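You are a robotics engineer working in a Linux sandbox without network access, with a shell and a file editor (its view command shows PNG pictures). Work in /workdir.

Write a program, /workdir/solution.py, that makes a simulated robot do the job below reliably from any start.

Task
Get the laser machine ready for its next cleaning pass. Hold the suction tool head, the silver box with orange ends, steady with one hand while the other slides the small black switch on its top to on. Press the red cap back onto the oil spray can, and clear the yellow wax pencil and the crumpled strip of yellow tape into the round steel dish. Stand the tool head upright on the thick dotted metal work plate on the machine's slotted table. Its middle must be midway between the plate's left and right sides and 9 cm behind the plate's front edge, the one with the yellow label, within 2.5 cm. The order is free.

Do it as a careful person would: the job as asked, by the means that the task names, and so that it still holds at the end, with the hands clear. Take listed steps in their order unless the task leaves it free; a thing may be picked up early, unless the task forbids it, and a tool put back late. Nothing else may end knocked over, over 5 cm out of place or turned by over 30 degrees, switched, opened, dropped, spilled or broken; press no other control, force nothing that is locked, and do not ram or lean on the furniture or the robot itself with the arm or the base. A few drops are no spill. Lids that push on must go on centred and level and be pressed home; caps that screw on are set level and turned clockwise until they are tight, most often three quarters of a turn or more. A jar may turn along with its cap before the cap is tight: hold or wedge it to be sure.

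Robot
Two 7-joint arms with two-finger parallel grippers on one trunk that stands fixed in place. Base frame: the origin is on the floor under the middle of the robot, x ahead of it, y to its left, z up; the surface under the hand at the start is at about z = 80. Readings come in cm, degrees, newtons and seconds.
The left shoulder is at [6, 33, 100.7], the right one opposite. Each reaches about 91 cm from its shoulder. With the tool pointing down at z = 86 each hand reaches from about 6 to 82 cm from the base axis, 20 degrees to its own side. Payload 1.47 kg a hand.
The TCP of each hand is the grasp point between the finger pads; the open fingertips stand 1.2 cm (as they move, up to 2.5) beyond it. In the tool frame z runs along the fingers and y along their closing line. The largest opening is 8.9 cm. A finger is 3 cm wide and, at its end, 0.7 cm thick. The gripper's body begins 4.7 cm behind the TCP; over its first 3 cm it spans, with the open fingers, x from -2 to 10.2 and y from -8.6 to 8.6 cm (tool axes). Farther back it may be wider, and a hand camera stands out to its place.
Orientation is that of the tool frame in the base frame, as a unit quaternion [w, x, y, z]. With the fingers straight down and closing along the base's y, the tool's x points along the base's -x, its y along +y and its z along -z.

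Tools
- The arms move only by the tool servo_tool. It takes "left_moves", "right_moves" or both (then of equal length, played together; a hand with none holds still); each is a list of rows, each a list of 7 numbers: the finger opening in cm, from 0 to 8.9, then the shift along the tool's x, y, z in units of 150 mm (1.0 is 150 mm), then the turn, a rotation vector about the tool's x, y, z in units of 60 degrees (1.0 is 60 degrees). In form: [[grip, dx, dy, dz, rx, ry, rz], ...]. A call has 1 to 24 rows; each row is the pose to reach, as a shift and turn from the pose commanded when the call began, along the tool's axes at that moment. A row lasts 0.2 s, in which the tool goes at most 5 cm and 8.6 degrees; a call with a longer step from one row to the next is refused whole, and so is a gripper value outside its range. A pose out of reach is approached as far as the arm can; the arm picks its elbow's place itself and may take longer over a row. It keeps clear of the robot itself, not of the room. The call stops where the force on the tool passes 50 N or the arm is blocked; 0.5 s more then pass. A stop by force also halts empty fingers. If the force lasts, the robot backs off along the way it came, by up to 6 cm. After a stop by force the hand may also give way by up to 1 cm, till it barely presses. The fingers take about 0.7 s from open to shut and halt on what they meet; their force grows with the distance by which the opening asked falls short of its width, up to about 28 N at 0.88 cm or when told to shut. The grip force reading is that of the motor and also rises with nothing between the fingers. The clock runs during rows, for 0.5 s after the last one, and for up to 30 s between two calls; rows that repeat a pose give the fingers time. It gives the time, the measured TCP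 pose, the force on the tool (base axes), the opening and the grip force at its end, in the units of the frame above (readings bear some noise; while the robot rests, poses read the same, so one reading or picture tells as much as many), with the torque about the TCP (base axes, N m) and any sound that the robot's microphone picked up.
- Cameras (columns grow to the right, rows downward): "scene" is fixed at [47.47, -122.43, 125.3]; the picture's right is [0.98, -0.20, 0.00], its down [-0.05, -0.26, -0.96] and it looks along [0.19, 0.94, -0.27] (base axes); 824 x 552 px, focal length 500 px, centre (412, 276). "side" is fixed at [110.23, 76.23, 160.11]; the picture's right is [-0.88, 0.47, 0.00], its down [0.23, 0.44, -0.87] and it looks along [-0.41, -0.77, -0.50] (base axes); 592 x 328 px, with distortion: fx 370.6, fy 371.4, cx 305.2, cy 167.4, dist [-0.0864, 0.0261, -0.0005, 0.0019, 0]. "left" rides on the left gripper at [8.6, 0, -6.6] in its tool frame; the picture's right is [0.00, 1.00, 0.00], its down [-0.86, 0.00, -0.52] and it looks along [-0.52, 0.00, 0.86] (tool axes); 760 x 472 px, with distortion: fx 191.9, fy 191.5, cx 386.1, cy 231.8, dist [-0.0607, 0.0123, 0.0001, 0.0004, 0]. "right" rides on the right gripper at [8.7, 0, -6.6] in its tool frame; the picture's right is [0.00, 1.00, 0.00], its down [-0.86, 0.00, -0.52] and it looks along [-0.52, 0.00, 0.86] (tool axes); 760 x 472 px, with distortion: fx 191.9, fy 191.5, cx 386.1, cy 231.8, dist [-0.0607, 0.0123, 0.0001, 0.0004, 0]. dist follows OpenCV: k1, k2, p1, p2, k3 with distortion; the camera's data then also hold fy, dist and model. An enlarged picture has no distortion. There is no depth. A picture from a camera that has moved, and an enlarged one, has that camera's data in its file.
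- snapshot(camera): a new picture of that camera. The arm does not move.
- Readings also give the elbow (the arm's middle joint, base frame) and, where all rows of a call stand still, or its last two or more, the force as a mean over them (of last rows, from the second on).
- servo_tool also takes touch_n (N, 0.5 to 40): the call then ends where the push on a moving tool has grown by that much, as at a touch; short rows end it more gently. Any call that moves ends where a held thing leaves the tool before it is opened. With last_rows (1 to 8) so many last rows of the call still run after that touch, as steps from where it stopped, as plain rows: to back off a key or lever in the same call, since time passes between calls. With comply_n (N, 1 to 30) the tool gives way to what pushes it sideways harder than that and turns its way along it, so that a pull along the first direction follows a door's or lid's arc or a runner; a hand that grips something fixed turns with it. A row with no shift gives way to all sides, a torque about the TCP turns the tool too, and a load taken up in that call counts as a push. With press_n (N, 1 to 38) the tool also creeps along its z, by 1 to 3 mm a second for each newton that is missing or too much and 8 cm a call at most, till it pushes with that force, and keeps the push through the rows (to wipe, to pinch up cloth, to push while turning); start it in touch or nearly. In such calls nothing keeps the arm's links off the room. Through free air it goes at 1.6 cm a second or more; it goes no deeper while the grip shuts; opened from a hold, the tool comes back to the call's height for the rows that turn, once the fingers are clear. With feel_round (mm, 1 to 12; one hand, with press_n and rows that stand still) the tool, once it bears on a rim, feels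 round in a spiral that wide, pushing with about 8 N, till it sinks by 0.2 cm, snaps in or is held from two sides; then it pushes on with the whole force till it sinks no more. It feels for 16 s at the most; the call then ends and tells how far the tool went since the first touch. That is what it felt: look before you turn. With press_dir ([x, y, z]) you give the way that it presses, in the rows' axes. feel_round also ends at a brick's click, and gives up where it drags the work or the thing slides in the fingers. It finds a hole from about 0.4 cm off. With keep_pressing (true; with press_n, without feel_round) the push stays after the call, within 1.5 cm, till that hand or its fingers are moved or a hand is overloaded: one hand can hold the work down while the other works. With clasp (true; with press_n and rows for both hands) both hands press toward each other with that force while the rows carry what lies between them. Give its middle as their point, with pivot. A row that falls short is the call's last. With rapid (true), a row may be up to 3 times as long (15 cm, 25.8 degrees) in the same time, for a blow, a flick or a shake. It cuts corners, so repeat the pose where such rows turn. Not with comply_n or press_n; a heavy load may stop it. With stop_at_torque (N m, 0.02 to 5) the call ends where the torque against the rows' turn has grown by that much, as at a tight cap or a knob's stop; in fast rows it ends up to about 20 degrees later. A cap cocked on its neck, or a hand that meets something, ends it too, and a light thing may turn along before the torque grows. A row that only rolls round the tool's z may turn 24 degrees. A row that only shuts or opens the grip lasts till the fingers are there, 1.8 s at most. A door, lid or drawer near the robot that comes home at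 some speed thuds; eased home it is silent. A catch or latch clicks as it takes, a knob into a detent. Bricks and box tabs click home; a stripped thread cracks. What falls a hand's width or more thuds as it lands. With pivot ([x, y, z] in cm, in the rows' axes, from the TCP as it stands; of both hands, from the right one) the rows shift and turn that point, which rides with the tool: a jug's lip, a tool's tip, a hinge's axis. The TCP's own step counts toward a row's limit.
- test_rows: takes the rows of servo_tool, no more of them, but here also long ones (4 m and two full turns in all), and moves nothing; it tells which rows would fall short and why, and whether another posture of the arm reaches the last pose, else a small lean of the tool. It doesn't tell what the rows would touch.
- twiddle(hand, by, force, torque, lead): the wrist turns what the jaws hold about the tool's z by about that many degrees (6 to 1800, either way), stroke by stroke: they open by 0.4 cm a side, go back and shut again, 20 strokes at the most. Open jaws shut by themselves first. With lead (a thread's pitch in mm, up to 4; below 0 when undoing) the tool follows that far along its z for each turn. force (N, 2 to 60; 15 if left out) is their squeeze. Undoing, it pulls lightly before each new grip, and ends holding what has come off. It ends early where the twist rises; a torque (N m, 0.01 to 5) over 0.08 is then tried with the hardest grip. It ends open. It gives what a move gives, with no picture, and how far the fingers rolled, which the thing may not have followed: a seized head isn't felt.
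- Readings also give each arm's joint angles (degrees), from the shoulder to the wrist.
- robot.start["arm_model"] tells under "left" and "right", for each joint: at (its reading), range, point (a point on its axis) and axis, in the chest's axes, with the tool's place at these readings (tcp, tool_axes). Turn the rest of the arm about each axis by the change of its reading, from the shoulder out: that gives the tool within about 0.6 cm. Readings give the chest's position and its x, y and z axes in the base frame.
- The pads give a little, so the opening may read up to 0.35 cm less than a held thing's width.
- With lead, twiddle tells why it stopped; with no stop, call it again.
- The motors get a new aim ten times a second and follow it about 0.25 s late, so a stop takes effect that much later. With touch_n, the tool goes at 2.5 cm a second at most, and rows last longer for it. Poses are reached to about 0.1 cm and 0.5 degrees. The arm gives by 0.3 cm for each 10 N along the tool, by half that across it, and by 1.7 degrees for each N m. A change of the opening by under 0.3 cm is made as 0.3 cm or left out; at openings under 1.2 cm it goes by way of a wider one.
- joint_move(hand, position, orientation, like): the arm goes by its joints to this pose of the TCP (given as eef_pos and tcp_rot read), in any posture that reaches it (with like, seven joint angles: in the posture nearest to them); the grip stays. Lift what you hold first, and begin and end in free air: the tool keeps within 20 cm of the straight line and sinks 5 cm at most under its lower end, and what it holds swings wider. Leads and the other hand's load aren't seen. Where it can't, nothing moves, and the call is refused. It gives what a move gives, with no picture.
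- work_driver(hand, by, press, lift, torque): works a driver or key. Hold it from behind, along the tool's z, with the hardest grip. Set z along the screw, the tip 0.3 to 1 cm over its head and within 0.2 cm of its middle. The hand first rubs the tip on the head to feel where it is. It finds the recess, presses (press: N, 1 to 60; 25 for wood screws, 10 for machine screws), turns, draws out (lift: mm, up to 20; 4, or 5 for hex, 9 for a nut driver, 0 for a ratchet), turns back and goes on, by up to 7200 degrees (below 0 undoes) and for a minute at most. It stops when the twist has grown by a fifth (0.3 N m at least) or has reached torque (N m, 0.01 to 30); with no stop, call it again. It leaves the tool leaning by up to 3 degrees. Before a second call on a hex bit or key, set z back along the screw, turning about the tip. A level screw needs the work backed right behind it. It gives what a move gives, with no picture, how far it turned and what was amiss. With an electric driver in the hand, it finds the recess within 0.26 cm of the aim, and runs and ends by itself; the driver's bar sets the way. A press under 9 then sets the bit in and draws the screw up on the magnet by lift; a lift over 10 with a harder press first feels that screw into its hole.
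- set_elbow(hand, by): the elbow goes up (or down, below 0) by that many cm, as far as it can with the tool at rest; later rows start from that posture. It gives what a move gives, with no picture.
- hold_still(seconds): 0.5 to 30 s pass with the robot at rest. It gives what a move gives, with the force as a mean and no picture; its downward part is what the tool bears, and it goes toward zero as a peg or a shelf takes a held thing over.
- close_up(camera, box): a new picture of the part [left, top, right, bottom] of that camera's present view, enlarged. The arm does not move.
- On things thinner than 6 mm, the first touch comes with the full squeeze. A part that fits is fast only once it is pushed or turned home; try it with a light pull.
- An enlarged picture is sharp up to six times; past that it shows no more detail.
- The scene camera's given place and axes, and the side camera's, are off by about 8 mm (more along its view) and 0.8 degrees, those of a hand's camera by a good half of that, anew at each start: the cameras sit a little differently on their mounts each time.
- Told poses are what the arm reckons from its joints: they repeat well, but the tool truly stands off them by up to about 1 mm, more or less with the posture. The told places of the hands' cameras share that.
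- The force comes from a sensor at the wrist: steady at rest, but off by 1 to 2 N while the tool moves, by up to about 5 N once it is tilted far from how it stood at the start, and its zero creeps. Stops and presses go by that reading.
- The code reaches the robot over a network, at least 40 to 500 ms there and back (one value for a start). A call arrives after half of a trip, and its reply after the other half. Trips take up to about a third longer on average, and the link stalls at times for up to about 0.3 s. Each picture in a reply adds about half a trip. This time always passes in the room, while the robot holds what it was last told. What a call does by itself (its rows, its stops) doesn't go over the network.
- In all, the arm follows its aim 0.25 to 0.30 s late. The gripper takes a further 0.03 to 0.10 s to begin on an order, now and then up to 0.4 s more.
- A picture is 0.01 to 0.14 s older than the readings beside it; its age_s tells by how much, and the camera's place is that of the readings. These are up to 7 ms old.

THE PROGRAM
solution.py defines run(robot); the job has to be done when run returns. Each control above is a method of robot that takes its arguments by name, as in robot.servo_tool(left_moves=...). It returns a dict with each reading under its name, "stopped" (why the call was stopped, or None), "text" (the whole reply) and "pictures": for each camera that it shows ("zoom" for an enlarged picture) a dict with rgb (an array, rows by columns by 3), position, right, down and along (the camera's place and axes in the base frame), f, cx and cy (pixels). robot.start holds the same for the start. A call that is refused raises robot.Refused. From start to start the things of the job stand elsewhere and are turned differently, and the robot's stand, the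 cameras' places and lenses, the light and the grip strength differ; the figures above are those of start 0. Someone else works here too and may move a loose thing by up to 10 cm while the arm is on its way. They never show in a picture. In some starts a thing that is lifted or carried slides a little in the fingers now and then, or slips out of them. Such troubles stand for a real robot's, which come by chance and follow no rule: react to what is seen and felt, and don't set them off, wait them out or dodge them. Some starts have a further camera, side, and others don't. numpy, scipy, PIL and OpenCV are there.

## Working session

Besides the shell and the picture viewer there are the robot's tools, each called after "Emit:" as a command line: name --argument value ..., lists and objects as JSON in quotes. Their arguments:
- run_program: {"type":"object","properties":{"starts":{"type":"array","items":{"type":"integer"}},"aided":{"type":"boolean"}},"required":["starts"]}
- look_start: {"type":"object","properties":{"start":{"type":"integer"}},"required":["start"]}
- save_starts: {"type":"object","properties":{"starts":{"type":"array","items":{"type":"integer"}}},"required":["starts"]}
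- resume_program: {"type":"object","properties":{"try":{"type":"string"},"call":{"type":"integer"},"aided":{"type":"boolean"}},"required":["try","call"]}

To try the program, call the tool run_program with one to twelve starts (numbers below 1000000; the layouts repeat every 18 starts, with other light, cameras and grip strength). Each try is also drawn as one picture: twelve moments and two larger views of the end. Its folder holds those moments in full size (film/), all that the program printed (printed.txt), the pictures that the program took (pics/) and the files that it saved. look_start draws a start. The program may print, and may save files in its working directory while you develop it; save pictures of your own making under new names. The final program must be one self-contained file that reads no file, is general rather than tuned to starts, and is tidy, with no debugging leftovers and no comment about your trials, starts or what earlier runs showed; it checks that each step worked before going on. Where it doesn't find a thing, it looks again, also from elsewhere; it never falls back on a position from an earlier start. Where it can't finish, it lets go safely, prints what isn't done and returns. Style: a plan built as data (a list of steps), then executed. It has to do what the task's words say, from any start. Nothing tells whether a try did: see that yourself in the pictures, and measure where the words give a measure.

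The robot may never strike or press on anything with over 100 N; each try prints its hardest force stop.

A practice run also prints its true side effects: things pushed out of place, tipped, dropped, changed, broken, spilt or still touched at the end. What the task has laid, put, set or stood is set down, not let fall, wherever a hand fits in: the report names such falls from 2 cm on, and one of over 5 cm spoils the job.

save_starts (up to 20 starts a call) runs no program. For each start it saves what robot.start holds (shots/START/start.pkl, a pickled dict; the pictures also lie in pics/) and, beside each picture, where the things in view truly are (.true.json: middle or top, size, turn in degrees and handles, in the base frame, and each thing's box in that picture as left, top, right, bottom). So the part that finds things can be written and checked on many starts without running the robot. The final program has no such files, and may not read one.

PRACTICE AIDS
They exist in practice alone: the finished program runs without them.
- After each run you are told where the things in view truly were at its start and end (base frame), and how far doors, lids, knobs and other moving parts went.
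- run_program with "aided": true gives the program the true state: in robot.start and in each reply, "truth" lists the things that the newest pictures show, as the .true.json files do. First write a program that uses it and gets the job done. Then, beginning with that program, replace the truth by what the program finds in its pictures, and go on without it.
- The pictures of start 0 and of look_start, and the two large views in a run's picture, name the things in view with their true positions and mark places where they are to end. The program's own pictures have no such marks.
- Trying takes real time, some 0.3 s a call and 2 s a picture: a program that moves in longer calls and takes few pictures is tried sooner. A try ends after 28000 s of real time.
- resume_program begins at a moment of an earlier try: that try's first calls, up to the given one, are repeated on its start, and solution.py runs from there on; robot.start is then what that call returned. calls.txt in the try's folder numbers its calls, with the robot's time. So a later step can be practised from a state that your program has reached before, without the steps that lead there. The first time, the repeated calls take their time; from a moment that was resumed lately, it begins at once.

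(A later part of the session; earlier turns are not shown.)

Emit:
run_program --starts '[17,21,24,25,26,27,28,29]'

```text
start 17: the program ran to its end; ended at 295 s after 167 calls; force stops 0; side effects: none; picture: runs/022_start17/film.png
truly, at the start (base frame, cm): suction tool head middle [46.6, -29.6, 89.7], turned -90.0 degrees; tool head switch middle [46.4, -37.4, 92.8], slid to 0.0 (shut 0.0, open 0.9); penetrating oil can middle [39.0, 24.5, 88.1], turned -116.0 degrees; wax pencil middle [26.4, -27.5, 80.4], turned -131.0 degrees; steel parts dish middle [33.2, -2.4, 82.1], turned 93.0 degrees; crumpled tape middle [37.8, -39.1, 80.2], turned 70.0 degrees; metal work plate middle [98.6, -23.2, 92.0], turned -90.0 degrees; sooty test piece middle [51.5, 6.4, 80.4], turned -102.0 degrees; lid middle [27.0, 21.4, 82.3], turned -90.0 degrees; rusty test piece middle [55.0, 14.4, 80.4], turned -82.0 degrees
truly, at the end (base frame, cm): suction tool head middle [84.9, -26.0, 103.5], turned -90.0 degrees; tool head switch middle [84.6, -34.7, 106.6], slid to 0.9 (shut 0.0, open 0.9); penetrating oil can middle [39.0, 24.5, 88.1], turned -116.0 degrees; wax pencil middle [33.1, -2.5, 81.8], turned -170.0 degrees; steel parts dish middle [33.2, -2.4, 82.1], turned 93.0 degrees; crumpled tape middle [33.3, -2.3, 82.3], turned 59.0 degrees; metal work plate middle [98.6, -23.2, 92.0], turned -90.0 degrees; start key middle [47.8, 60.0, 88.1], slid to -0.0 (shut 0.0, open 0.4); stop key middle [47.8, 53.5, 88.1], slid to -0.0 (shut 0.0, open 0.4); park key middle [47.8, 43.5, 88.1], slid to -0.0 (shut 0.0, open 0.4); head right key middle [52.4, 57.1, 88.1], slid to -0.0 (shut 0.0, open 0.4); head left key middle [52.4, 61.4, 88.1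], slid to -0.0 (shut 0.0, open 0.4); table out key middle [52.4, 52.8, 88.1], slid to -0.0 (shut 0.0, open 0.4); table in key middle [52.4, 48.5, 88.1], slid to -0.0 (shut 0.0, open 0.4); lid middle [39.0, 24.5, 95.3], turned -93.0 degrees; load key middle [47.8, 37.0, 88.1], slid to -0.0 (shut 0.0, open 0.4)
truly, parts that move: tool head switch slides from 0 (shut) to 9 (open) mm: 0 at the start, 0 to 9 on the way, 9 at the end; load key slides from 0 (shut) to 4 (open) mm: -0 at the start, -0 to -0 on the way, -0 at the end; chuck turn key slides from 0 (shut) to 4 (open) mm: -0 at the start, -0 to -0 on the way, -0 at the end; head up key slides from 0 (shut) to 4 (open) mm: -0 at the start, -0 to -0 on the way, -0 at the end; power dial turns from 0 (shut) to 120 (open) degrees: 60 at the start, 60 to 60 on the way, 60 at the end; emergency stop slides from 0 (shut) to 7 (open) mm: 0 at the start, 0 to 0 on the way, 0 at the end; park key slides from 0 (shut) to 4 (open) mm: -0 at the start, -0 to -0 on the way, -0 at the end; head down key slides from 0 (shut) to 4 (open) mm: -0 at the start, -0 to -0 on the way, -0 at the end
All done.

start 21: the program ran to its end; ended at 264 s after 171 calls; force stops 0; side effects: none; picture: runs/022_start21/film.png
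truly, at the start (base frame, cm): suction tool head middle [62.3, 2.6, 89.7], turned -90.0 degrees; tool head switch middle [62.0, -5.2, 92.8], slid to 0.0 (shut 0.0, open 0.9); penetrating oil can middle [37.6, 30.9, 88.1], turned -113.0 degrees; wax pencil middle [40.8, -10.5, 80.4], turned 160.0 degrees; steel parts dish middle [37.1, 6.0, 82.1], turned -157.0 degrees; crumpled tape middle [18.1, -20.6, 80.2], turned -85.0 degrees; metal work plate middle [98.6, -23.2, 92.0], turned -90.0 degrees; load key middle [47.8, 37.0, 88.1], slid to -0.0 (shut 0.0, open 0.4); chuck turn key middle [52.4, 35.6, 88.1], slid to -0.0 (shut 0.0, open 0.4); lid middle [27.0, 32.5, 82.3], turned -90.0 degrees; sooty test piece middle [51.5, 17.5, 80.4], turned -102.0 degrees; head up key middle [52.4, 39.9, 88.1], slid to -0.0 (shut 0.0, open 0.4); park key middle [47.8, 43.5, 88.1], slid to -0.0 (shut 0.0, open 0.4); power dial middle [57.9, 37.5, 88.3], turned to 60.0 degrees (shut 0.0, open 120.0); rusty test piece middle [55.0, 25.5, 80.4], turned -82.0 degrees
truly, at the end (base frame, cm): suction tool head middle [84.8, -26.0, 103.5], turned -89.0 degrees; tool head switch middle [84.6, -34.7, 106.6], slid to 0.9 (shut 0.0, open 0.9); penetrating oil can middle [37.6, 30.7, 88.1], turned -113.0 degrees; wax pencil middle [37.2, 6.1, 81.8], turned 150.0 degrees; steel parts dish middle [37.1, 6.0, 82.1], turned -157.0 degrees; crumpled tape middle [37.2, 6.0, 82.3], turned -78.0 degrees; metal work plate middle [98.6, -23.2, 92.0], turned -90.0 degrees; lid middle [37.6, 30.7, 95.3], turned -90.0 degrees; stop key middle [47.8, 53.5, 88.1], slid to -0.0 (shut 0.0, open 0.4); park key middle [47.8, 43.5, 88.1], slid to -0.0 (shut 0.0, open 0.4); head right key middle [52.4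, 57.1, 88.1], slid to -0.0 (shut 0.0, open 0.4); head left key middle [52.4, 61.4, 88.1], slid to -0.0 (shut 0.0, open 0.4); table out key middle [52.4, 52.8, 88.1], slid to -0.0 (shut 0.0, open 0.4); table in key middle [52.4, 48.5, 88.1], slid to -0.0 (shut 0.0, open 0.4); load key middle [47.8, 37.0, 88.1], slid to -0.0 (shut 0.0, open 0.4); head down key middle [52.4, 44.2, 88.1], slid to -0.0 (shut 0.0, open 0.4)
truly, parts that move: tool head switch slides from 0 (shut) to 9 (open) mm: 0 at the start, 0 to 9 on the way, 9 at the end; load key slides from 0 (shut) to 4 (open) mm: -0 at the start, -0 to -0 on the way, -0 at the end; chuck turn key slides from 0 (shut) to 4 (open) mm: -0 at the start, -0 to -0 on the way, -0 at the end; head up key slides from 0 (shut) to 4 (open) mm: -0 at the start, -0 to -0 on the way, -0 at the end; park key slides from 0 (shut) to 4 (open) mm: -0 at the start, -0 to -0 on the way, -0 at the end; power dial turns from 0 (shut) to 120 (open) degrees: 60 at the start, 60 to 60 on the way, 60 at the end; emergency stop slides from 0 (shut) to 7 (open) mm: 0 at the start, 0 to 0 on the way, 0 at the end; head down key slides from 0 (shut) to 4 (open) mm: -0 at the start, -0 to -0 on the way, -0 at the end
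All done.

start 24: the program ran to its end; ended at 270 s after 171 calls; force stops 0; side effects: none; picture: runs/022_start24/film.png
truly, at the start (base frame, cm): suction tool head middle [50.7, -10.9, 89.7], turned -90.0 degrees; tool head switch middle [50.4, -18.7, 92.8], slid to 0.0 (shut 0.0, open 0.9); penetrating oil can middle [39.7, 31.1, 88.1], turned -126.0 degrees; wax pencil middle [42.5, -26.3, 80.4], turned -13.0 degrees; steel parts dish middle [34.7, 0.1, 82.1], turned 110.0 degrees; crumpled tape middle [24.0, -22.5, 80.2], turned -145.0 degrees; metal work plate middle [98.6, -23.2, 92.0], turned -90.0 degrees; lid middle [27.0, 23.5, 82.3], turned -90.0 degrees; load key middle [47.8, 37.0, 88.1], slid to -0.0 (shut 0.0, open 0.4); sooty test piece middle [51.5, 8.5, 80.4], turned -102.0 degrees; chuck turn key middle [52.4, 35.6, 88.1], slid to -0.0 (shut 0.0, open 0.4); rusty test piece middle [55.0, 16.5, 80.4], turned -82.0 degrees; head up key middle [52.4, 39.9, 88.1], slid to -0.0 (shut 0.0, open 0.4); power dial middle [57.9, 37.5, 88.3], turned to 60.0 degrees (shut 0.0, open 120.0); park key middle [47.8, 43.5, 88.1], slid to -0.0 (shut 0.0, open 0.4)
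truly, at the end (base frame, cm): suction tool head middle [84.8, -26.0, 103.5], turned -92.0 degrees; tool head switch middle [84.3, -34.7, 106.6], slid to 0.9 (shut 0.0, open 0.9); penetrating oil can middle [39.9, 31.0, 88.1], turned -126.0 degrees; wax pencil middle [34.7, -0.1, 81.8], turned -9.0 degrees; steel parts dish middle [34.7, 0.1, 82.1], turned 110.0 degrees; crumpled tape middle [34.6, 0.1, 82.3], turned -141.0 degrees; metal work plate middle [98.6, -23.2, 92.0], turned -90.0 degrees; start key middle [47.8, 60.0, 88.1], slid to -0.0 (shut 0.0, open 0.4); stop key middle [47.8, 53.5, 88.1], slid to -0.0 (shut 0.0, open 0.4); lid middle [39.9, 31.0, 95.3], turned -89.0 degrees; park key middle [47.8, 43.5, 88.1], slid to -0.0 (shut 0.0, open 0.4); head right key middle [52.4, 57.1, 88.1], slid to -0.0 (shut 0.0, open 0.4); head left key middle [52.4, 61.4, 88.1], slid to -0.0 (shut 0.0, open 0.4); table out key middle [52.4, 52.8, 88.1], slid to -0.0 (shut 0.0, open 0.4); table in key middle [52.4, 48.5, 88.1], slid to -0.0 (shut 0.0, open 0.4); load key middle [47.8, 37.0, 88.1], slid to -0.0 (shut 0.0, open 0.4)
truly, parts that move: tool head switch slides from 0 (shut) to 9 (open) mm: 0 at the start, 0 to 9 on the way, 9 at the end; load key slides from 0 (shut) to 4 (open) mm: -0 at the start, -0 to -0 on the way, -0 at the end; chuck turn key slides from 0 (shut) to 4 (open) mm: -0 at the start, -0 to -0 on the way, -0 at the end; head up key slides from 0 (shut) to 4 (open) mm: -0 at the start, -0 to -0 on the way, -0 at the end; power dial turns from 0 (shut) to 120 (open) degrees: 60 at the start, 60 to 60 on the way, 60 at the end; park key slides from 0 (shut) to 4 (open) mm: -0 at the start, -0 to -0 on the way, -0 at the end; emergency stop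 slides from 0 (shut) to 7 (open) mm: 0 at the start, 0 to 0 on the way, 0 at the end; head down key slides from 0 (shut) to 4 (open) mm: -0 at the start, -0 to -0 on the way, -0 at the end
All done.

start 25: the program ran to its end; ended at 455 s after 249 calls; force stops 0; side effects: none; picture: runs/022_start25/film.png
truly, at the start (base frame, cm): suction tool head middle [53.9, -21.0, 89.7], turned -90.0 degrees; tool head switch middle [53.7, -28.8, 92.8], slid to 0.0 (shut 0.0, open 0.9); penetrating oil can middle [20.0, 31.6, 88.1], turned -121.0 degrees; wax pencil middle [18.3, -12.4, 80.4], turned -178.0 degrees; steel parts dish middle [35.3, 4.0, 82.1], turned 136.0 degrees; crumpled tape middle [25.0, -32.7, 80.2], turned -74.0 degrees; metal work plate middle [98.6, -13.2, 92.0], turned -90.0 degrees; lid middle [27.0, 22.3, 82.3], turned -90.0 degrees; sooty test piece middle [51.5, 7.3, 80.4], turned -102.0 degrees; rusty test piece middle [55.0, 15.3, 80.4], turned -82.0 degrees
truly, at the end (base frame, cm): suction tool head middle [84.9, -16.2, 103.5], turned -90.0 degrees; tool head switch middle [84.6, -24.9, 106.6], slid to 0.9 (shut 0.0, open 0.9); penetrating oil can middle [20.1, 31.5, 88.1], turned -121.0 degrees; wax pencil middle [35.2, 4.2, 81.8], turned -169.0 degrees; steel parts dish middle [35.3, 4.0, 82.1], turned 136.0 degrees; crumpled tape middle [35.3, 4.0, 82.3], turned -38.0 degrees; metal work plate middle [98.6, -13.2, 92.0], turned -90.0 degrees; lid middle [20.1, 31.5, 95.3], turned 150.0 degrees; park key middle [47.8, 53.5, 88.1], slid to -0.0 (shut 0.0, open 0.4); stop key middle [47.8, 63.5, 88.1], slid to -0.0 (shut 0.0, open 0.4); load key middle [47.8, 47.0, 88.1], slid to -0.0 (shut 0.0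, open 0.4); start key middle [47.8, 70.0, 88.1], slid to -0.0 (shut 0.0, open 0.4); table in key middle [52.4, 58.5, 88.1], slid to -0.0 (shut 0.0, open 0.4); head down key middle [52.4, 54.2, 88.1], slid to -0.0 (shut 0.0, open 0.4); table out key middle [52.4, 62.8, 88.1], slid to -0.0 (shut 0.0, open 0.4); head up key middle [52.4, 49.9, 88.1], slid to -0.0 (shut 0.0, open 0.4)
truly, parts that move: tool head switch slides from 0 (shut) to 9 (open) mm: 0 at the start, 0 to 9 on the way, 9 at the end; chuck turn key slides from 0 (shut) to 4 (open) mm: -0 at the start, -0 to -0 on the way, -0 at the end; load key slides from 0 (shut) to 4 (open) mm: -0 at the start, -0 to -0 on the way, -0 at the end; power dial turns from 0 (shut) to 120 (open) degrees: 60 at the start, 60 to 60 on the way, 60 at the end; head up key slides from 0 (shut) to 4 (open) mm: -0 at the start, -0 to -0 on the way, -0 at the end; emergency stop slides from 0 (shut) to 7 (open) mm: 0 at the start, 0 to 0 on the way, 0 at the end; park key slides from 0 (shut) to 4 (open) mm: -0 at the start, -0 to -0 on the way, -0 at the end; head down key slides from 0 (shut) to 4 (open) mm: -0 at the start, -0 to -0 on the way, -0 at the end
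Trying to press the cap onto the can: no hand has a free way to the can
Trying to press the cap onto the can: no hand has a free way to the can
All done.

start 26: the program ran to its end; ended at 297 s after 175 calls; force stops 0; side effects: none; picture: runs/022_start26/film.png
truly, at the start (base frame, cm): suction tool head middle [55.3, -2.9, 89.7], turned -90.0 degrees; tool head switch middle [55.0, -10.7, 92.8], slid to 0.0 (shut 0.0, open 0.9); penetrating oil can middle [28.8, 47.7, 88.1], turned -37.0 degrees; wax pencil middle [24.2, -1.6, 80.4], turned 179.0 degrees; steel parts dish middle [29.2, 18.6, 82.1], turned 4.0 degrees; crumpled tape middle [37.3, -40.5, 80.2], turned -64.0 degrees; metal work plate middle [98.6, -3.2, 92.0], turned -90.0 degrees; lid middle [27.0, 36.0, 82.3], turned -90.0 degrees; sooty test piece middle [51.5, 21.0, 80.4], turned -102.0 degrees; rusty test piece middle [55.0, 29.0, 80.4], turned -82.0 degrees
truly, at the end (base frame, cm): suction tool head middle [84.7, -6.1, 103.5], turned -91.0 degrees; tool head switch middle [84.2, -14.8, 106.6], slid to 0.9 (shut 0.0, open 0.9); penetrating oil can middle [28.8, 47.6, 88.1], turned -37.0 degrees; wax pencil middle [29.3, 18.6, 82.6], turned 169.0 degrees; steel parts dish middle [29.2, 18.6, 82.1], turned 4.0 degrees; crumpled tape middle [29.1, 18.7, 82.1], turned -61.0 degrees; metal work plate middle [98.6, -3.2, 92.0], turned -90.0 degrees; lid middle [28.8, 47.6, 95.3], turned -89.0 degrees; load key middle [47.8, 57.0, 88.1], slid to -0.0 (shut 0.0, open 0.4); park key middle [47.8, 63.5, 88.1], slid to -0.0 (shut 0.0, open 0.4); head up key middle [52.4, 59.9, 88.1], slid to -0.0 (shut 0.0, open 0.4); chuck turn key middle [52.4, 55.6, 88.1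], slid to -0.0 (shut 0.0, open 0.4); head down key middle [52.4, 64.2, 88.1], slid to -0.0 (shut 0.0, open 0.4); table in key middle [52.4, 68.5, 88.1], slid to -0.0 (shut 0.0, open 0.4)
truly, parts that move: tool head switch slides from 0 (shut) to 9 (open) mm: 0 at the start, 0 to 9 on the way, 9 at the end; chuck turn key slides from 0 (shut) to 4 (open) mm: -0 at the start, -0 to -0 on the way, -0 at the end; emergency stop slides from 0 (shut) to 7 (open) mm: 0 at the start, 0 to 0 on the way, 0 at the end; load key slides from 0 (shut) to 4 (open) mm: -0 at the start, -0 to -0 on the way, -0 at the end; head up key slides from 0 (shut) to 4 (open) mm: -0 at the start, -0 to -0 on the way, -0 at the end; park key slides from 0 (shut) to 4 (open) mm: -0 at the start, -0 to -0 on the way, -0 at the end; power dial turns from 0 (shut) to 120 (open) degrees: 60 at the start, 60 to 60 on the way, 60 at the end; head down key slides from 0 (shut) to 4 (open) mm: -0 at the start, -0 to -0 on the way, -0 at the end
All done.

start 27: the program ran to its end; ended at 289 s after 188 calls; force stops 0; side effects: none; picture: runs/022_start27/film.png
truly, at the start (base frame, cm): suction tool head middle [44.1, -0.3, 89.7], turned -90.0 degrees; tool head switch middle [43.8, -8.1, 92.8], slid to 0.0 (shut 0.0, open 0.9); penetrating oil can middle [32.0, 43.2, 88.1], turned -134.0 degrees; wax pencil middle [23.3, -15.6, 80.4], turned -65.0 degrees; steel parts dish middle [25.9, 8.2, 82.1], turned -129.0 degrees; crumpled tape middle [33.4, -40.1, 80.2], turned 123.0 degrees; metal work plate middle [98.6, -3.2, 92.0], turned -90.0 degrees; lid middle [27.0, 33.5, 82.3], turned -90.0 degrees; sooty test piece middle [51.5, 18.5, 80.4], turned -102.0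 degrees
truly, at the end (base frame, cm): suction tool head middle [85.4, -6.1, 103.5], turned -89.0 degrees; tool head switch middle [85.3, -14.8, 106.6], slid to 0.9 (shut 0.0, open 0.9); penetrating oil can middle [31.9, 43.1, 88.1], turned -134.0 degrees; wax pencil middle [26.0, 8.2, 81.8], turned -50.0 degrees; steel parts dish middle [25.9, 8.2, 82.1], turned -129.0 degrees; crumpled tape middle [25.6, 8.2, 82.3], turned 121.0 degrees; metal work plate middle [98.6, -3.2, 92.0], turned -90.0 degrees; lid middle [31.9, 43.1, 95.3], turned -90.0 degrees; load key middle [47.8, 57.0, 88.1], slid to -0.0 (shut 0.0, open 0.4); park key middle [47.8, 63.5, 88.1], slid to -0.0 (shut 0.0, open 0.4); stop key middle [47.8, 73.5, 88.1], slid to -0.0 (shut 0.0, open 0.4); head up key middle [52.4, 59.9, 88.1], slid to -0.0 (shut 0.0, open 0.4); chuck turn key middle [52.4, 55.6, 88.1], slid to -0.0 (shut 0.0, open 0.4); head down key middle [52.4, 64.2, 88.1], slid to -0.0 (shut 0.0, open 0.4); start key middle [47.8, 80.0, 88.1], slid to -0.0 (shut 0.0, open 0.4); power dial middle [57.9, 57.5, 88.3], turned to 60.0 degrees (shut 0.0, open 120.0)
truly, parts that move: tool head switch slides from 0 (shut) to 9 (open) mm: 0 at the start, 0 to 9 on the way, 9 at the end; chuck turn key slides from 0 (shut) to 4 (open) mm: -0 at the start, -0 to -0 on the way, -0 at the end; emergency stop slides from 0 (shut) to 7 (open) mm: 0 at the start, 0 to 0 on the way, 0 at the end; load key slides from 0 (shut) to 4 (open) mm: -0 at the start, -0 to -0 on the way, -0 at the end; head up key slides from 0 (shut) to 4 (open) mm: -0 at the start, -0 to -0 on the way, -0 at the end; park key slides from 0 (shut) to 4 (open) mm: -0 at the start, -0 to -0 on the way, -0 at the end; power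 dial turns from 0 (shut) to 120 (open) degrees: 60 at the start, 60 to 60 on the way, 60 at the end; head down key slides from 0 (shut) to 4 (open) mm: -0 at the start, -0 to -0 on the way, -0 at the end
Trying to clear the first strip (pencil or tape) into the dish: the fingers did not close on the first strip
Trying to clear the first strip (pencil or tape) into the dish: the first strip has moved
All done.

start 28: the program ran to its end; ended at 269 s after 167 calls; force stops 0; side effects: none; picture: runs/022_start28/film.png
truly, at the start (base frame, cm): suction tool head middle [43.7, -15.1, 89.7], turned -90.0 degrees; tool head switch middle [43.5, -22.9, 92.8], slid to 0.0 (shut 0.0, open 0.9); penetrating oil can middle [31.8, 40.9, 88.1], turned 152.0 degrees; wax pencil middle [32.8, -4.7, 80.4], turned 87.0 degrees; steel parts dish middle [29.4, 10.7, 82.1], turned -77.0 degrees; crumpled tape middle [27.7, -22.3, 80.2], turned 51.0 degrees; metal work plate middle [98.6, -13.2, 92.0], turned -90.0 degrees; lid middle [27.0, 28.9, 82.3], turned -90.0 degrees; sooty test piece middle [51.5, 13.9, 80.4], turned -102.0 degrees
truly, at the end (base frame, cm): suction tool head middle [85.3, -16.0, 103.5], turned -90.0 degrees; tool head switch middle [85.0, -24.7, 106.6], slid to 0.9 (shut 0.0, open 0.9); penetrating oil can middle [31.7, 40.9, 88.1], turned 152.0 degrees; wax pencil middle [29.3, 10.7, 81.8], turned 90.0 degrees; steel parts dish middle [29.4, 10.7, 82.1], turned -77.0 degrees; crumpled tape middle [29.2, 10.8, 82.3], turned 40.0 degrees; metal work plate middle [98.6, -13.2, 92.0], turned -90.0 degrees; lid middle [31.7, 40.9, 95.3], turned -90.0 degrees; park key middle [47.8, 53.5, 88.1], slid to -0.0 (shut 0.0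, open 0.4); stop key middle [47.8, 63.5, 88.1], slid to -0.0 (shut 0.0, open 0.4); load key middle [47.8, 47.0, 88.1], slid to -0.0 (shut 0.0, open 0.4); start key middle [47.8, 70.0, 88.1], slid to -0.0 (shut 0.0, open 0.4); table in key middle [52.4, 58.5, 88.1], slid to -0.0 (shut 0.0, open 0.4); head down key middle [52.4, 54.2, 88.1], slid to -0.0 (shut 0.0, open 0.4); table out key middle [52.4, 62.8, 88.1], slid to -0.0 (shut 0.0, open 0.4); head up key middle [52.4, 49.9, 88.1], slid to -0.0 (shut 0.0, open 0.4)
truly, parts that move: tool head switch slides from 0 (shut) to 9 (open) mm: 0 at the start, 0 to 9 on the way, 9 at the end; chuck turn key slides from 0 (shut) to 4 (open) mm: -0 at the start, -0 to -0 on the way, -0 at the end; load key slides from 0 (shut) to 4 (open) mm: -0 at the start, -0 to -0 on the way, -0 at the end; power dial turns from 0 (shut) to 120 (open) degrees: 60 at the start, 60 to 60 on the way, 60 at the end; head up key slides from 0 (shut) to 4 (open) mm: -0 at the start, -0 to -0 on the way, -0 at the end; emergency stop slides from 0 (shut) to 7 (open) mm: 0 at the start, 0 to 0 on the way, 0 at the end; park key slides from 0 (shut) to 4 (open) mm: -0 at the start, -0 to -0 on the way, -0 at the end; head down key slides from 0 (shut) to 4 (open) mm: -0 at the start, -0 to -0 on the way, -0 at the end
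All done.

start 29: the program ran to its end; ended at 391 s after 241 calls; force stops 0; side effects: none; picture: runs/022_start29/film.png
truly, at the start (base frame, cm): suction tool head middle [54.0, -15.2, 89.7], turned -90.0 degrees; tool head switch middle [53.8, -23.0, 92.8], slid to 0.0 (shut 0.0, open 0.9); penetrating oil can middle [34.2, 10.6, 88.1], turned 15.0 degrees; wax pencil middle [28.8, -41.2, 80.4], turned -152.0 degrees; steel parts dish middle [28.5, -4.5, 82.1], turned -67.0 degrees; crumpled tape middle [22.7, -50.8, 80.2], turned 14.0 degrees; metal work plate middle [98.6, -33.2, 92.0], turned -90.0 degrees; sooty test piece middle [47.3, 4.0, 80.4], turned -102.0 degrees; load key middle [47.8, 27.0, 88.1], slid to -0.0 (shut 0.0, open 0.4); rusty test piece middle [50.8, 12.0, 80.4], turned -82.0 degrees; chuck turn key middle [52.4, 25.6, 88.1], slid to -0.0 (shut 0.0, open 0.4); lid middle [22.8, 19.0, 82.3], turned -90.0 degrees; head up key middle [52.4, 29.9, 88.1], slid to -0.0 (shut 0.0, open 0.4); power dial middle [57.9, 27.5, 88.3], turned to 60.0 degrees (shut 0.0, open 120.0)
truly, at the end (base frame, cm): suction tool head middle [85.0, -36.0, 103.5], turned -90.0 degrees; tool head switch middle [84.8, -44.7, 106.6], slid to 0.9 (shut 0.0, open 0.9); penetrating oil can middle [34.3, 10.4, 88.1], turned 15.0 degrees; wax pencil middle [28.4, -4.5, 81.8], turned -150.0 degrees; steel parts dish middle [28.4, -4.5, 82.1], turned -67.0 degrees; crumpled tape middle [28.4, -4.5, 82.3], turned 20.0 degrees; metal work plate middle [98.6, -33.2, 92.0], turned -90.0 degrees; start key middle [47.8, 50.0, 88.1], slid to -0.0 (shut 0.0, open 0.4); stop key middle [47.8, 43.5, 88.1], slid to -0.0 (shut 0.0, open 0.4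); head left key middle [52.4, 51.4, 88.1], slid to -0.0 (shut 0.0, open 0.4); head right key middle [52.4, 47.1, 88.1], slid to -0.0 (shut 0.0, open 0.4); table out key middle [52.4, 42.8, 88.1], slid to -0.0 (shut 0.0, open 0.4); park key middle [47.8, 33.5, 88.1], slid to -0.0 (shut 0.0, open 0.4)
truly, parts that move: tool head switch slides from 0 (shut) to 9 (open) mm: 0 at the start, 0 to 9 on the way, 9 at the end; load key slides from 0 (shut) to 4 (open) mm: -0 at the start, -0 to -0 on the way, -0 at the end; chuck turn key slides from 0 (shut) to 4 (open) mm: -0 at the start, -0 to -0 on the way, -0 at the end; head up key slides from 0 (shut) to 4 (open) mm: -0 at the start, -0 to -0 on the way, -0 at the end; power dial turns from 0 (shut) to 120 (open) degrees: 60 at the start, 60 to 60 on the way, 60 at the end; park key slides from 0 (shut) to 4 (open) mm: -0 at the start, -0 to -0 on the way, -0 at the end; head down key slides from 0 (shut) to 4 (open) mm: -0 at the start, -0 to -0 on the way, -0 at the end; emergency stop slides from 0 (shut) to 7 (open) mm: 0 at the start, 0 to 0 on the way, 0 at the end
Trying to stand the tool head on the work plate: the right hand did not arrive: stopped in row 5 (right hand): the held thing left the tool; the commanded pose is now the measured one
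All done.
```

```bash
cd /workdir && wc -l dev/p*.py solution.py && cat dev/p1_geometry.py dev/p3_arms.py
```

```text
   124 dev/p1_geometry.py
   377 dev/p2_vision.py
   232 dev/p3_arms.py
   329 dev/p4_planning.py
   452 dev/p5_job.py
     9 dev/plot.py
    13 dev/probe.py
  1514 dev/prog.py
  1514 solution.py
  4564 total
"""Gets the laser machine ready for its next cleaning pass.

Lengths are in cm and angles in degrees, in the base frame; joint angles are in radians.
"""
from collections import namedtuple
from copy import copy
from functools import cached_property, partial
from itertools import combinations, islice, product

import cv2
import numpy as np
from scipy.optimize import least_squares
from scipy.spatial import cKDTree
from scipy.spatial.transform import Rotation


class Trouble(Exception):
    """A step did not go as planned."""


# ---------------------------------------------------------------- geometry

UP = np.array([0.0, 0.0, 1.0])


def norm(v):
    return np.linalg.norm(v, axis=-1)


def unit(v):
    return np.asarray(v, float) / np.maximum(norm(v), 1e-9)[..., None]


def wrap(angle, period=360.0):
    return (angle + period / 2) % period - period / 2


def bearing(v):
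    return float(np.degrees(np.arctan2(v[1], v[0])))


def about(axis, angle):
    return Rotation.from_euler(axis, angle, degrees=True).as_matrix()


def flat_grid(reach, cell):
    return np.stack(np.meshgrid(*(np.arange(-r, r, cell) for r in reach), [0.0]), -1)[:, :, 0]


class Pose(namedtuple("Pose", "pos axes")):
    """A place and three axes (the columns of a rotation matrix)."""

    def __matmul__(self, other):
        return Pose(self.point(other.pos), self.axes @ other.axes)

    def point(self, local):
        return self.pos + np.asarray(local, float) @ self.axes.T

    def local(self, point):
        return (np.asarray(point, float) - self.pos) @ self.axes

    def inverse(self):
        return Pose(self.local(np.zeros(3)), self.axes.T)

    def shifted(self, by):
        return Pose(self.pos + by, self.axes)

    def backed(self, by):
        return self.shifted(-by * self.axes[:, 2])

    def at_height(self, z):
        return self.shifted((z - self.pos[2]) * UP)

    def toward(self, other, part):
        turn = Rotation.from_matrix(self.axes.T @ other.axes).as_rotvec()
        return Pose(self.pos + part * (other.pos - self.pos),
                    self.axes @ Rotation.from_rotvec(part * turn).as_matrix())

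    def gap(self, other):
        """The distance and the angle to another pose."""
        angle = Rotation.from_matrix(self.axes.T @ other.axes).magnitude()
        return float(norm(other.pos - self.pos)), float(np.degrees(angle))

    @property
    def turn(self):
        return bearing(self.axes[:, 1]) - 90.0

    @property
    def tilt(self):
        return float(np.degrees(np.arccos(np.clip(self.axes[2, 2], -1, 1))))


def upright(pos, turn=0.0):
    return Pose(np.array(pos, float), about("z", turn))


def tool_pose(pos, heading, lean=0.0):
    """Fingers down, camera on the side of the heading; a lean tips the fingers that way."""
    axes = about("z", heading) @ about("y", -lean) @ np.diag([1.0, -1.0, -1.0])
    return Pose(np.array(pos, float), axes)


def path_through(poses, step=8.0, turn=25.0):
    """The given poses with evenly spaced ones between them."""
    path = [poses[0]]
    for a, b in zip(poses, poses[1:]):
        n = int(np.ceil(max(*np.divide(a.gap(b), (step, turn)), 1)))
        path += [a.toward(b, k / n) for k in range(1, n + 1)]
    return path


# A column that reaches down from its pose: a rectangle of these half sides, grown by the radius.
Block = namedtuple("Block", "pose half radius depth wall", defaults=[np.inf])


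def distance_to_block(points, block):
    local = block.pose.local(points)
    across = norm(np.maximum(np.abs(local[..., :2]) - block.half, 0)) - block.radius
    across = np.maximum(across, -across - block.wall)
    along = np.maximum(local[..., 2], -local[..., 2] - block.depth)
    outside = np.hypot(np.maximum(across, 0), np.maximum(along, 0))
    return outside + np.minimum(np.maximum(across, along), 0)


# ---------------------------------------------------------------- arms

OPEN = 8.9
CAMERA = np.array([8.65, 0.0, -6.6])
GRIPPER_BODY = np.array([  # balls (x, y, z, radius) in the tool's axes
    (0, -3.2, -7, 2.5), (0, 0, -7, 2.5), (0, 3.2, -7, 2.5), (0, -1.8, -11, 3.4), (0, 1.8, -11, 3.4),
    (0, 0, -15, 4), (0, 0, -20, 4.5), (0, 0, -25, 5), (-4, 0, -10.5, 2.5), (6, 0, -10.5, 1.2),
    (9.2, 0, -7.6, 2.2)])


def tip_reach(opening):
    """How far the fingertips stand beyond the TCP."""
    return float(np.interp(opening, (0, 2, 3, 5, 7, OPEN), (2.4, 2.47, 2.44, 2.23, 1.8, 1.45)))


def gripper_balls(opening):
    half, tip = opening / 2, tip_reach(opening)
    finger = np.array([(-1, half + 0.35, tip - 0.5, 0.5), (1, half + 0.35, tip - 0.5, 0.5),
                       (0, half + 0.5, tip - 2, 1.2), (0, half + 1, tip - 4, 1.4),
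                       (0, 0.45 * half + 4.6, -5.5, 1.8)])
    return np.vstack([finger, finger * (1, -1, 1, 1), GRIPPER_BODY])


def swept(balls, poses):
    """The balls, carried through the poses."""
    return np.vstack([np.column_stack([pose.point(balls[:, :3]), balls[:, 3]])
                      for pose in path_through(poses, 3.0)])


def distance_between(balls, others):
    apart = norm(balls[:, None, :3] - others[:, :3]) - balls[:, None, 3] - others[:, 3]
    return float(apart.min())


class Chain:
    """An arm's kinematics; each method works on a table of postures at once."""

    def __init__(self, model, chest):
        self.zero, self.limits = np.radians(model["at"]), np.radians(model["range"])
        self.points = chest.point(model["point"])
        self.axes = unit(model["axis"]) @ chest.axes.T
        axes = Rotation.from_matrix(np.array(model["tool_axes"]).T).as_matrix()
        self.tool = chest @ Pose(np.array(model["tcp"]), axes)
        self.skews = [np.cross(np.eye(3), axis) for axis in self.axes]
        wrist = self.tool.local(self.points[4])
        self.wrist = -wrist[2]
        self.length = (norm(self.points[3] - self.points[1]) + norm(self.points[4] - self.points[3])
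                       + norm(wrist[:2]))

    def forward(self, postures):
        """The tool's place and axes, and each joint's place and axis."""
        turn, shift, points, axes = np.eye(3)[None], np.zeros((len(postures), 3)), [], []
        for point, axis, skew, angle in zip(self.points, self.axes, self.skews,
                                            (postures - self.zero).T[..., None, None]):
            points.append(turn @ point + shift)
            turn = turn @ (np.eye(3) + np.sin(angle) * skew + (1 - np.cos(angle)) * (skew @ skew))
            axes.append(turn @ axis)
            shift = points[-1] - turn @ point
        return (turn @ self.tool.pos + shift, turn @ self.tool.axes,
                np.stack(points, 1), np.stack(axes, 1))

    def solve(self, pose, postures, settle=0):
        """Brings postures to the pose, untwisting the arm for `settle` rounds; tells which arrive."""
        low, high = self.limits.T + np.radians([[5], [-5]])
        for turn in range(settle + 40):
            pos, axes, points, joints = self.forward(postures)
            error = np.hstack([(pose.pos - pos) / 30,
                               Rotation.from_matrix(pose.axes @ axes.transpose(0, 2, 1)).as_rotvec()])
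            if turn >= settle and np.abs(error).max() < 5e-4:
                break
            slopes = np.concatenate([np.cross(joints, pos[:, None] - points) / 30, joints], 2)
            pull = -0.3 * postures * (0, 0, 1, 0, 0.5, 0, 0.1) * (turn < settle)
            rest = error - np.einsum("nji,nj->ni", slopes, pull)
            gram = slopes.transpose(0, 2, 1) @ slopes + 1e-3 * np.eye(6)
            change = pull + (slopes @ np.linalg.solve(gram, rest[..., None]))[..., 0]
            change /= np.maximum(1, np.abs(change).max(1, keepdims=True) / 0.4)
            postures = np.clip(postures + change, low, high)
        return postures, norm(error) < 4e-3

    def follow(self, path, posture=None):
        """The easiest run of postures along the path, from this posture or any; None if none."""
        if posture is None:
            aim = bearing(path[0].pos - self.points[0]) * np.sign(self.axes[0, 2])
            scatter = np.random.default_rng(0).normal(size=(12, 7)) * (30, 20, 30, 25, 35, 40, 80)
            postures, arrived = self.solve(path[0], np.radians(scatter + (aim, 0, 0, 90, 0, 70, 0)), 25)
            tracks = postures[arrived, None]
        else:
            tracks = posture[None, None]
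        for pose in path[1:]:
            if len(tracks):
                postures, arrived = self.solve(pose, tracks[:, -1], 10)
                arrived &= np.abs(postures - tracks[:, -1]).max(1) < 1.2
                tracks = np.concatenate([tracks, postures[:, None]], 1)[arrived]
        return min(tracks, key=lambda track: self.strain(track).max(), default=None)

    def strain(self, postures):
        """Grows with a twisted arm and with joints near their ends."""
        room = np.minimum(postures - self.limits[:, 0], self.limits[:, 1] - postures)
        return (postures ** 2 @ (0.05, 0, 1, 0, 0.5, 0, 0.1)
                + 10 * (np.maximum(0.5 - room, 0) ** 2).sum(1))

    def balls(self, posture):
        """The upper arm, forearm and wrist as balls."""
        joints = self.forward(posture[None])[2][0]
        centres = np.vstack([np.linspace(joints[1], joints[2], 5),
                             np.linspace(joints[3], joints[4], 6), joints[6]])
        return np.column_stack([centres, np.full(len(centres), 5.5)])

    def pose(self, posture):
        pos, axes, _, _ = self.forward(posture[None])
        return Pose(pos[0], axes[0])


class Hand:
    """One arm with its gripper and camera."""

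    def __init__(self, robot, name):
        self.robot, self.name, self.reply = robot, name, robot.start
        chest = Pose(np.array(robot.start["chest position"]), np.array(robot.start["chest axes"]).T)
        self.chain = Chain(robot.start["arm_model"][name], chest)
        self.shoulder = self.chain.points[0]
        self.side = np.sign(self.shoulder[1])
        self.pillar = Block(upright(self.shoulder + 6 * UP), (0, 0), 7.5, np.inf)
        self.opening, self.mount = OPEN, np.zeros(6)
        self.rest = self.posture_for(
            tool_pose(self.shoulder + (14, 25 * self.side, 12), 60 * self.side))
        self.raised = self.posture_for(tool_pose(self.shoulder + (30, 0, 25), 0))

    def posture_for(self, pose):
        track = self.chain.follow([pose])
        if track is None:
            raise Trouble(f"the {self.name} arm does not reach {pose.pos.round()}")
        return track[0]

    def read(self, what):
        return np.array(self.reply[f"{self.name}_{what}"], float)

    @property
    def pose(self):
        w, x, y, z = self.read("tcp_rot")
        return Pose(self.read("eef_pos"), Rotation.from_quat([x, y, z, w]).as_matrix())

    @property
    def posture(self):
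        return np.radians(self.read("joint angles"))

    @property
    def width(self):
        return float(self.read("grip_width"))

    @property
    def load(self):
        """The weight that the tool bears, and the torque on it in its own axes."""
        return np.r_[-self.read("force")[2], self.read("moment") @ self.pose.axes]

    def stretch(self, pose):
        """How far the wrist is from the shoulder at this pose, as a part of the arm's length."""
        return float(norm(pose.backed(self.chain.wrist).pos - self.shoulder)) / self.chain.length

    def balls(self, posture=None):
        posture = self.posture if posture is None else posture
        return np.vstack([self.chain.balls(posture),
                          swept(gripper_balls(self.opening), [self.chain.pose(posture)])])

    def holds(self):
        return self.width > self.opening + 0.25

    def rows(self, poses):
        rows, here = [], self.pose
        for pose in poses:
            turn = Rotation.from_matrix(here.axes.T @ pose.axes).as_rotvec(degrees=True)
            rows.append([self.opening, *(here.local(pose.pos) / 15).tolist(), *(turn / 60).tolist()])
        return {f"{self.name}_moves": rows}

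    def can_follow(self, poses):
        return "every row is in reach" in self.robot.test_rows(**self.rows(poses))["text"]

    def servo(self, goal, step, **options):
        """Goes straight toward the goal; tells why it stopped on the way, if it did."""
        while True:
            path = path_through([self.pose, goal], step, 7.0)[1:]
            self.reply = self.robot.servo_tool(**self.rows(path[:24]), **options)
            if self.reply["stopped"] or len(path) <= 24:
                return self.reply["stopped"]

    def move(self, goal, step=3.5, **options):
        """A straight move that has to arrive."""
        stopped = self.servo(goal, step, **options)
        distance, angle = self.pose.gap(goal)
        if stopped or distance > 1.0 or angle > 4.0:
            raise Trouble(f"the {self.name} hand did not arrive: {stopped or 'out of reach'}")

    def feel(self, goal, force, step=0.3):
        """A slow move that ends at a touch; tells whether there was one."""
        stopped = self.servo(goal, max(step, self.pose.gap(goal)[0] / 23.5), touch_n=force)
        if stopped and "force" not in stopped:
            raise Trouble(f"the {self.name} hand was {stopped}")
        return bool(stopped)

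    def grip(self, opening):
        if opening != self.opening:
            self.opening = float(opening)
            self.reply = self.robot.servo_tool(**self.rows([self.pose]))

    def pause(self):
        self.reply = self.robot.hold_still(seconds=0.5)

    def swing(self, posture):
        """Goes by the joints to the posture, in stages short enough to keep to that way."""
        stages = int(np.ceil(np.abs(posture - self.posture).max() / np.radians(70)))
        for stage in np.linspace(self.posture, posture, stages + 1)[1:]:
            pose = self.chain.pose(stage)
            x, y, z, w = Rotation.from_matrix(pose.axes).as_quat().tolist()
            self.reply = self.robot.joint_move(hand=self.name, position=pose.pos.tolist(),
                                               orientation=[w, x, y, z],
                                               like=np.degrees(stage).tolist())
            if self.reply["stopped"]:
                raise Trouble(f"the {self.name} hand was {self.reply['stopped']}")

    def snapshot(self):
        return View(self.robot.snapshot(camera=self.name)["pictures"][self.name], self.mount)

    def close_up(self, wide, points):
        """An enlarged picture of the part of the wide view that holds these points."""
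        pixels = wide.project(points)[wide.shows(points, 0)]
        if not len(pixels):
            raise Trouble(f"the {self.name} camera does not point at its target")
        box = np.r_[np.maximum(pixels.min(0) - 10, 0), np.minimum(pixels.max(0) + 10, wide.size)]
        reply = self.robot.close_up(camera=self.name, box=box.round().astype(int).tolist())
        return View(reply["pictures"]["zoom"], self.mount)
```

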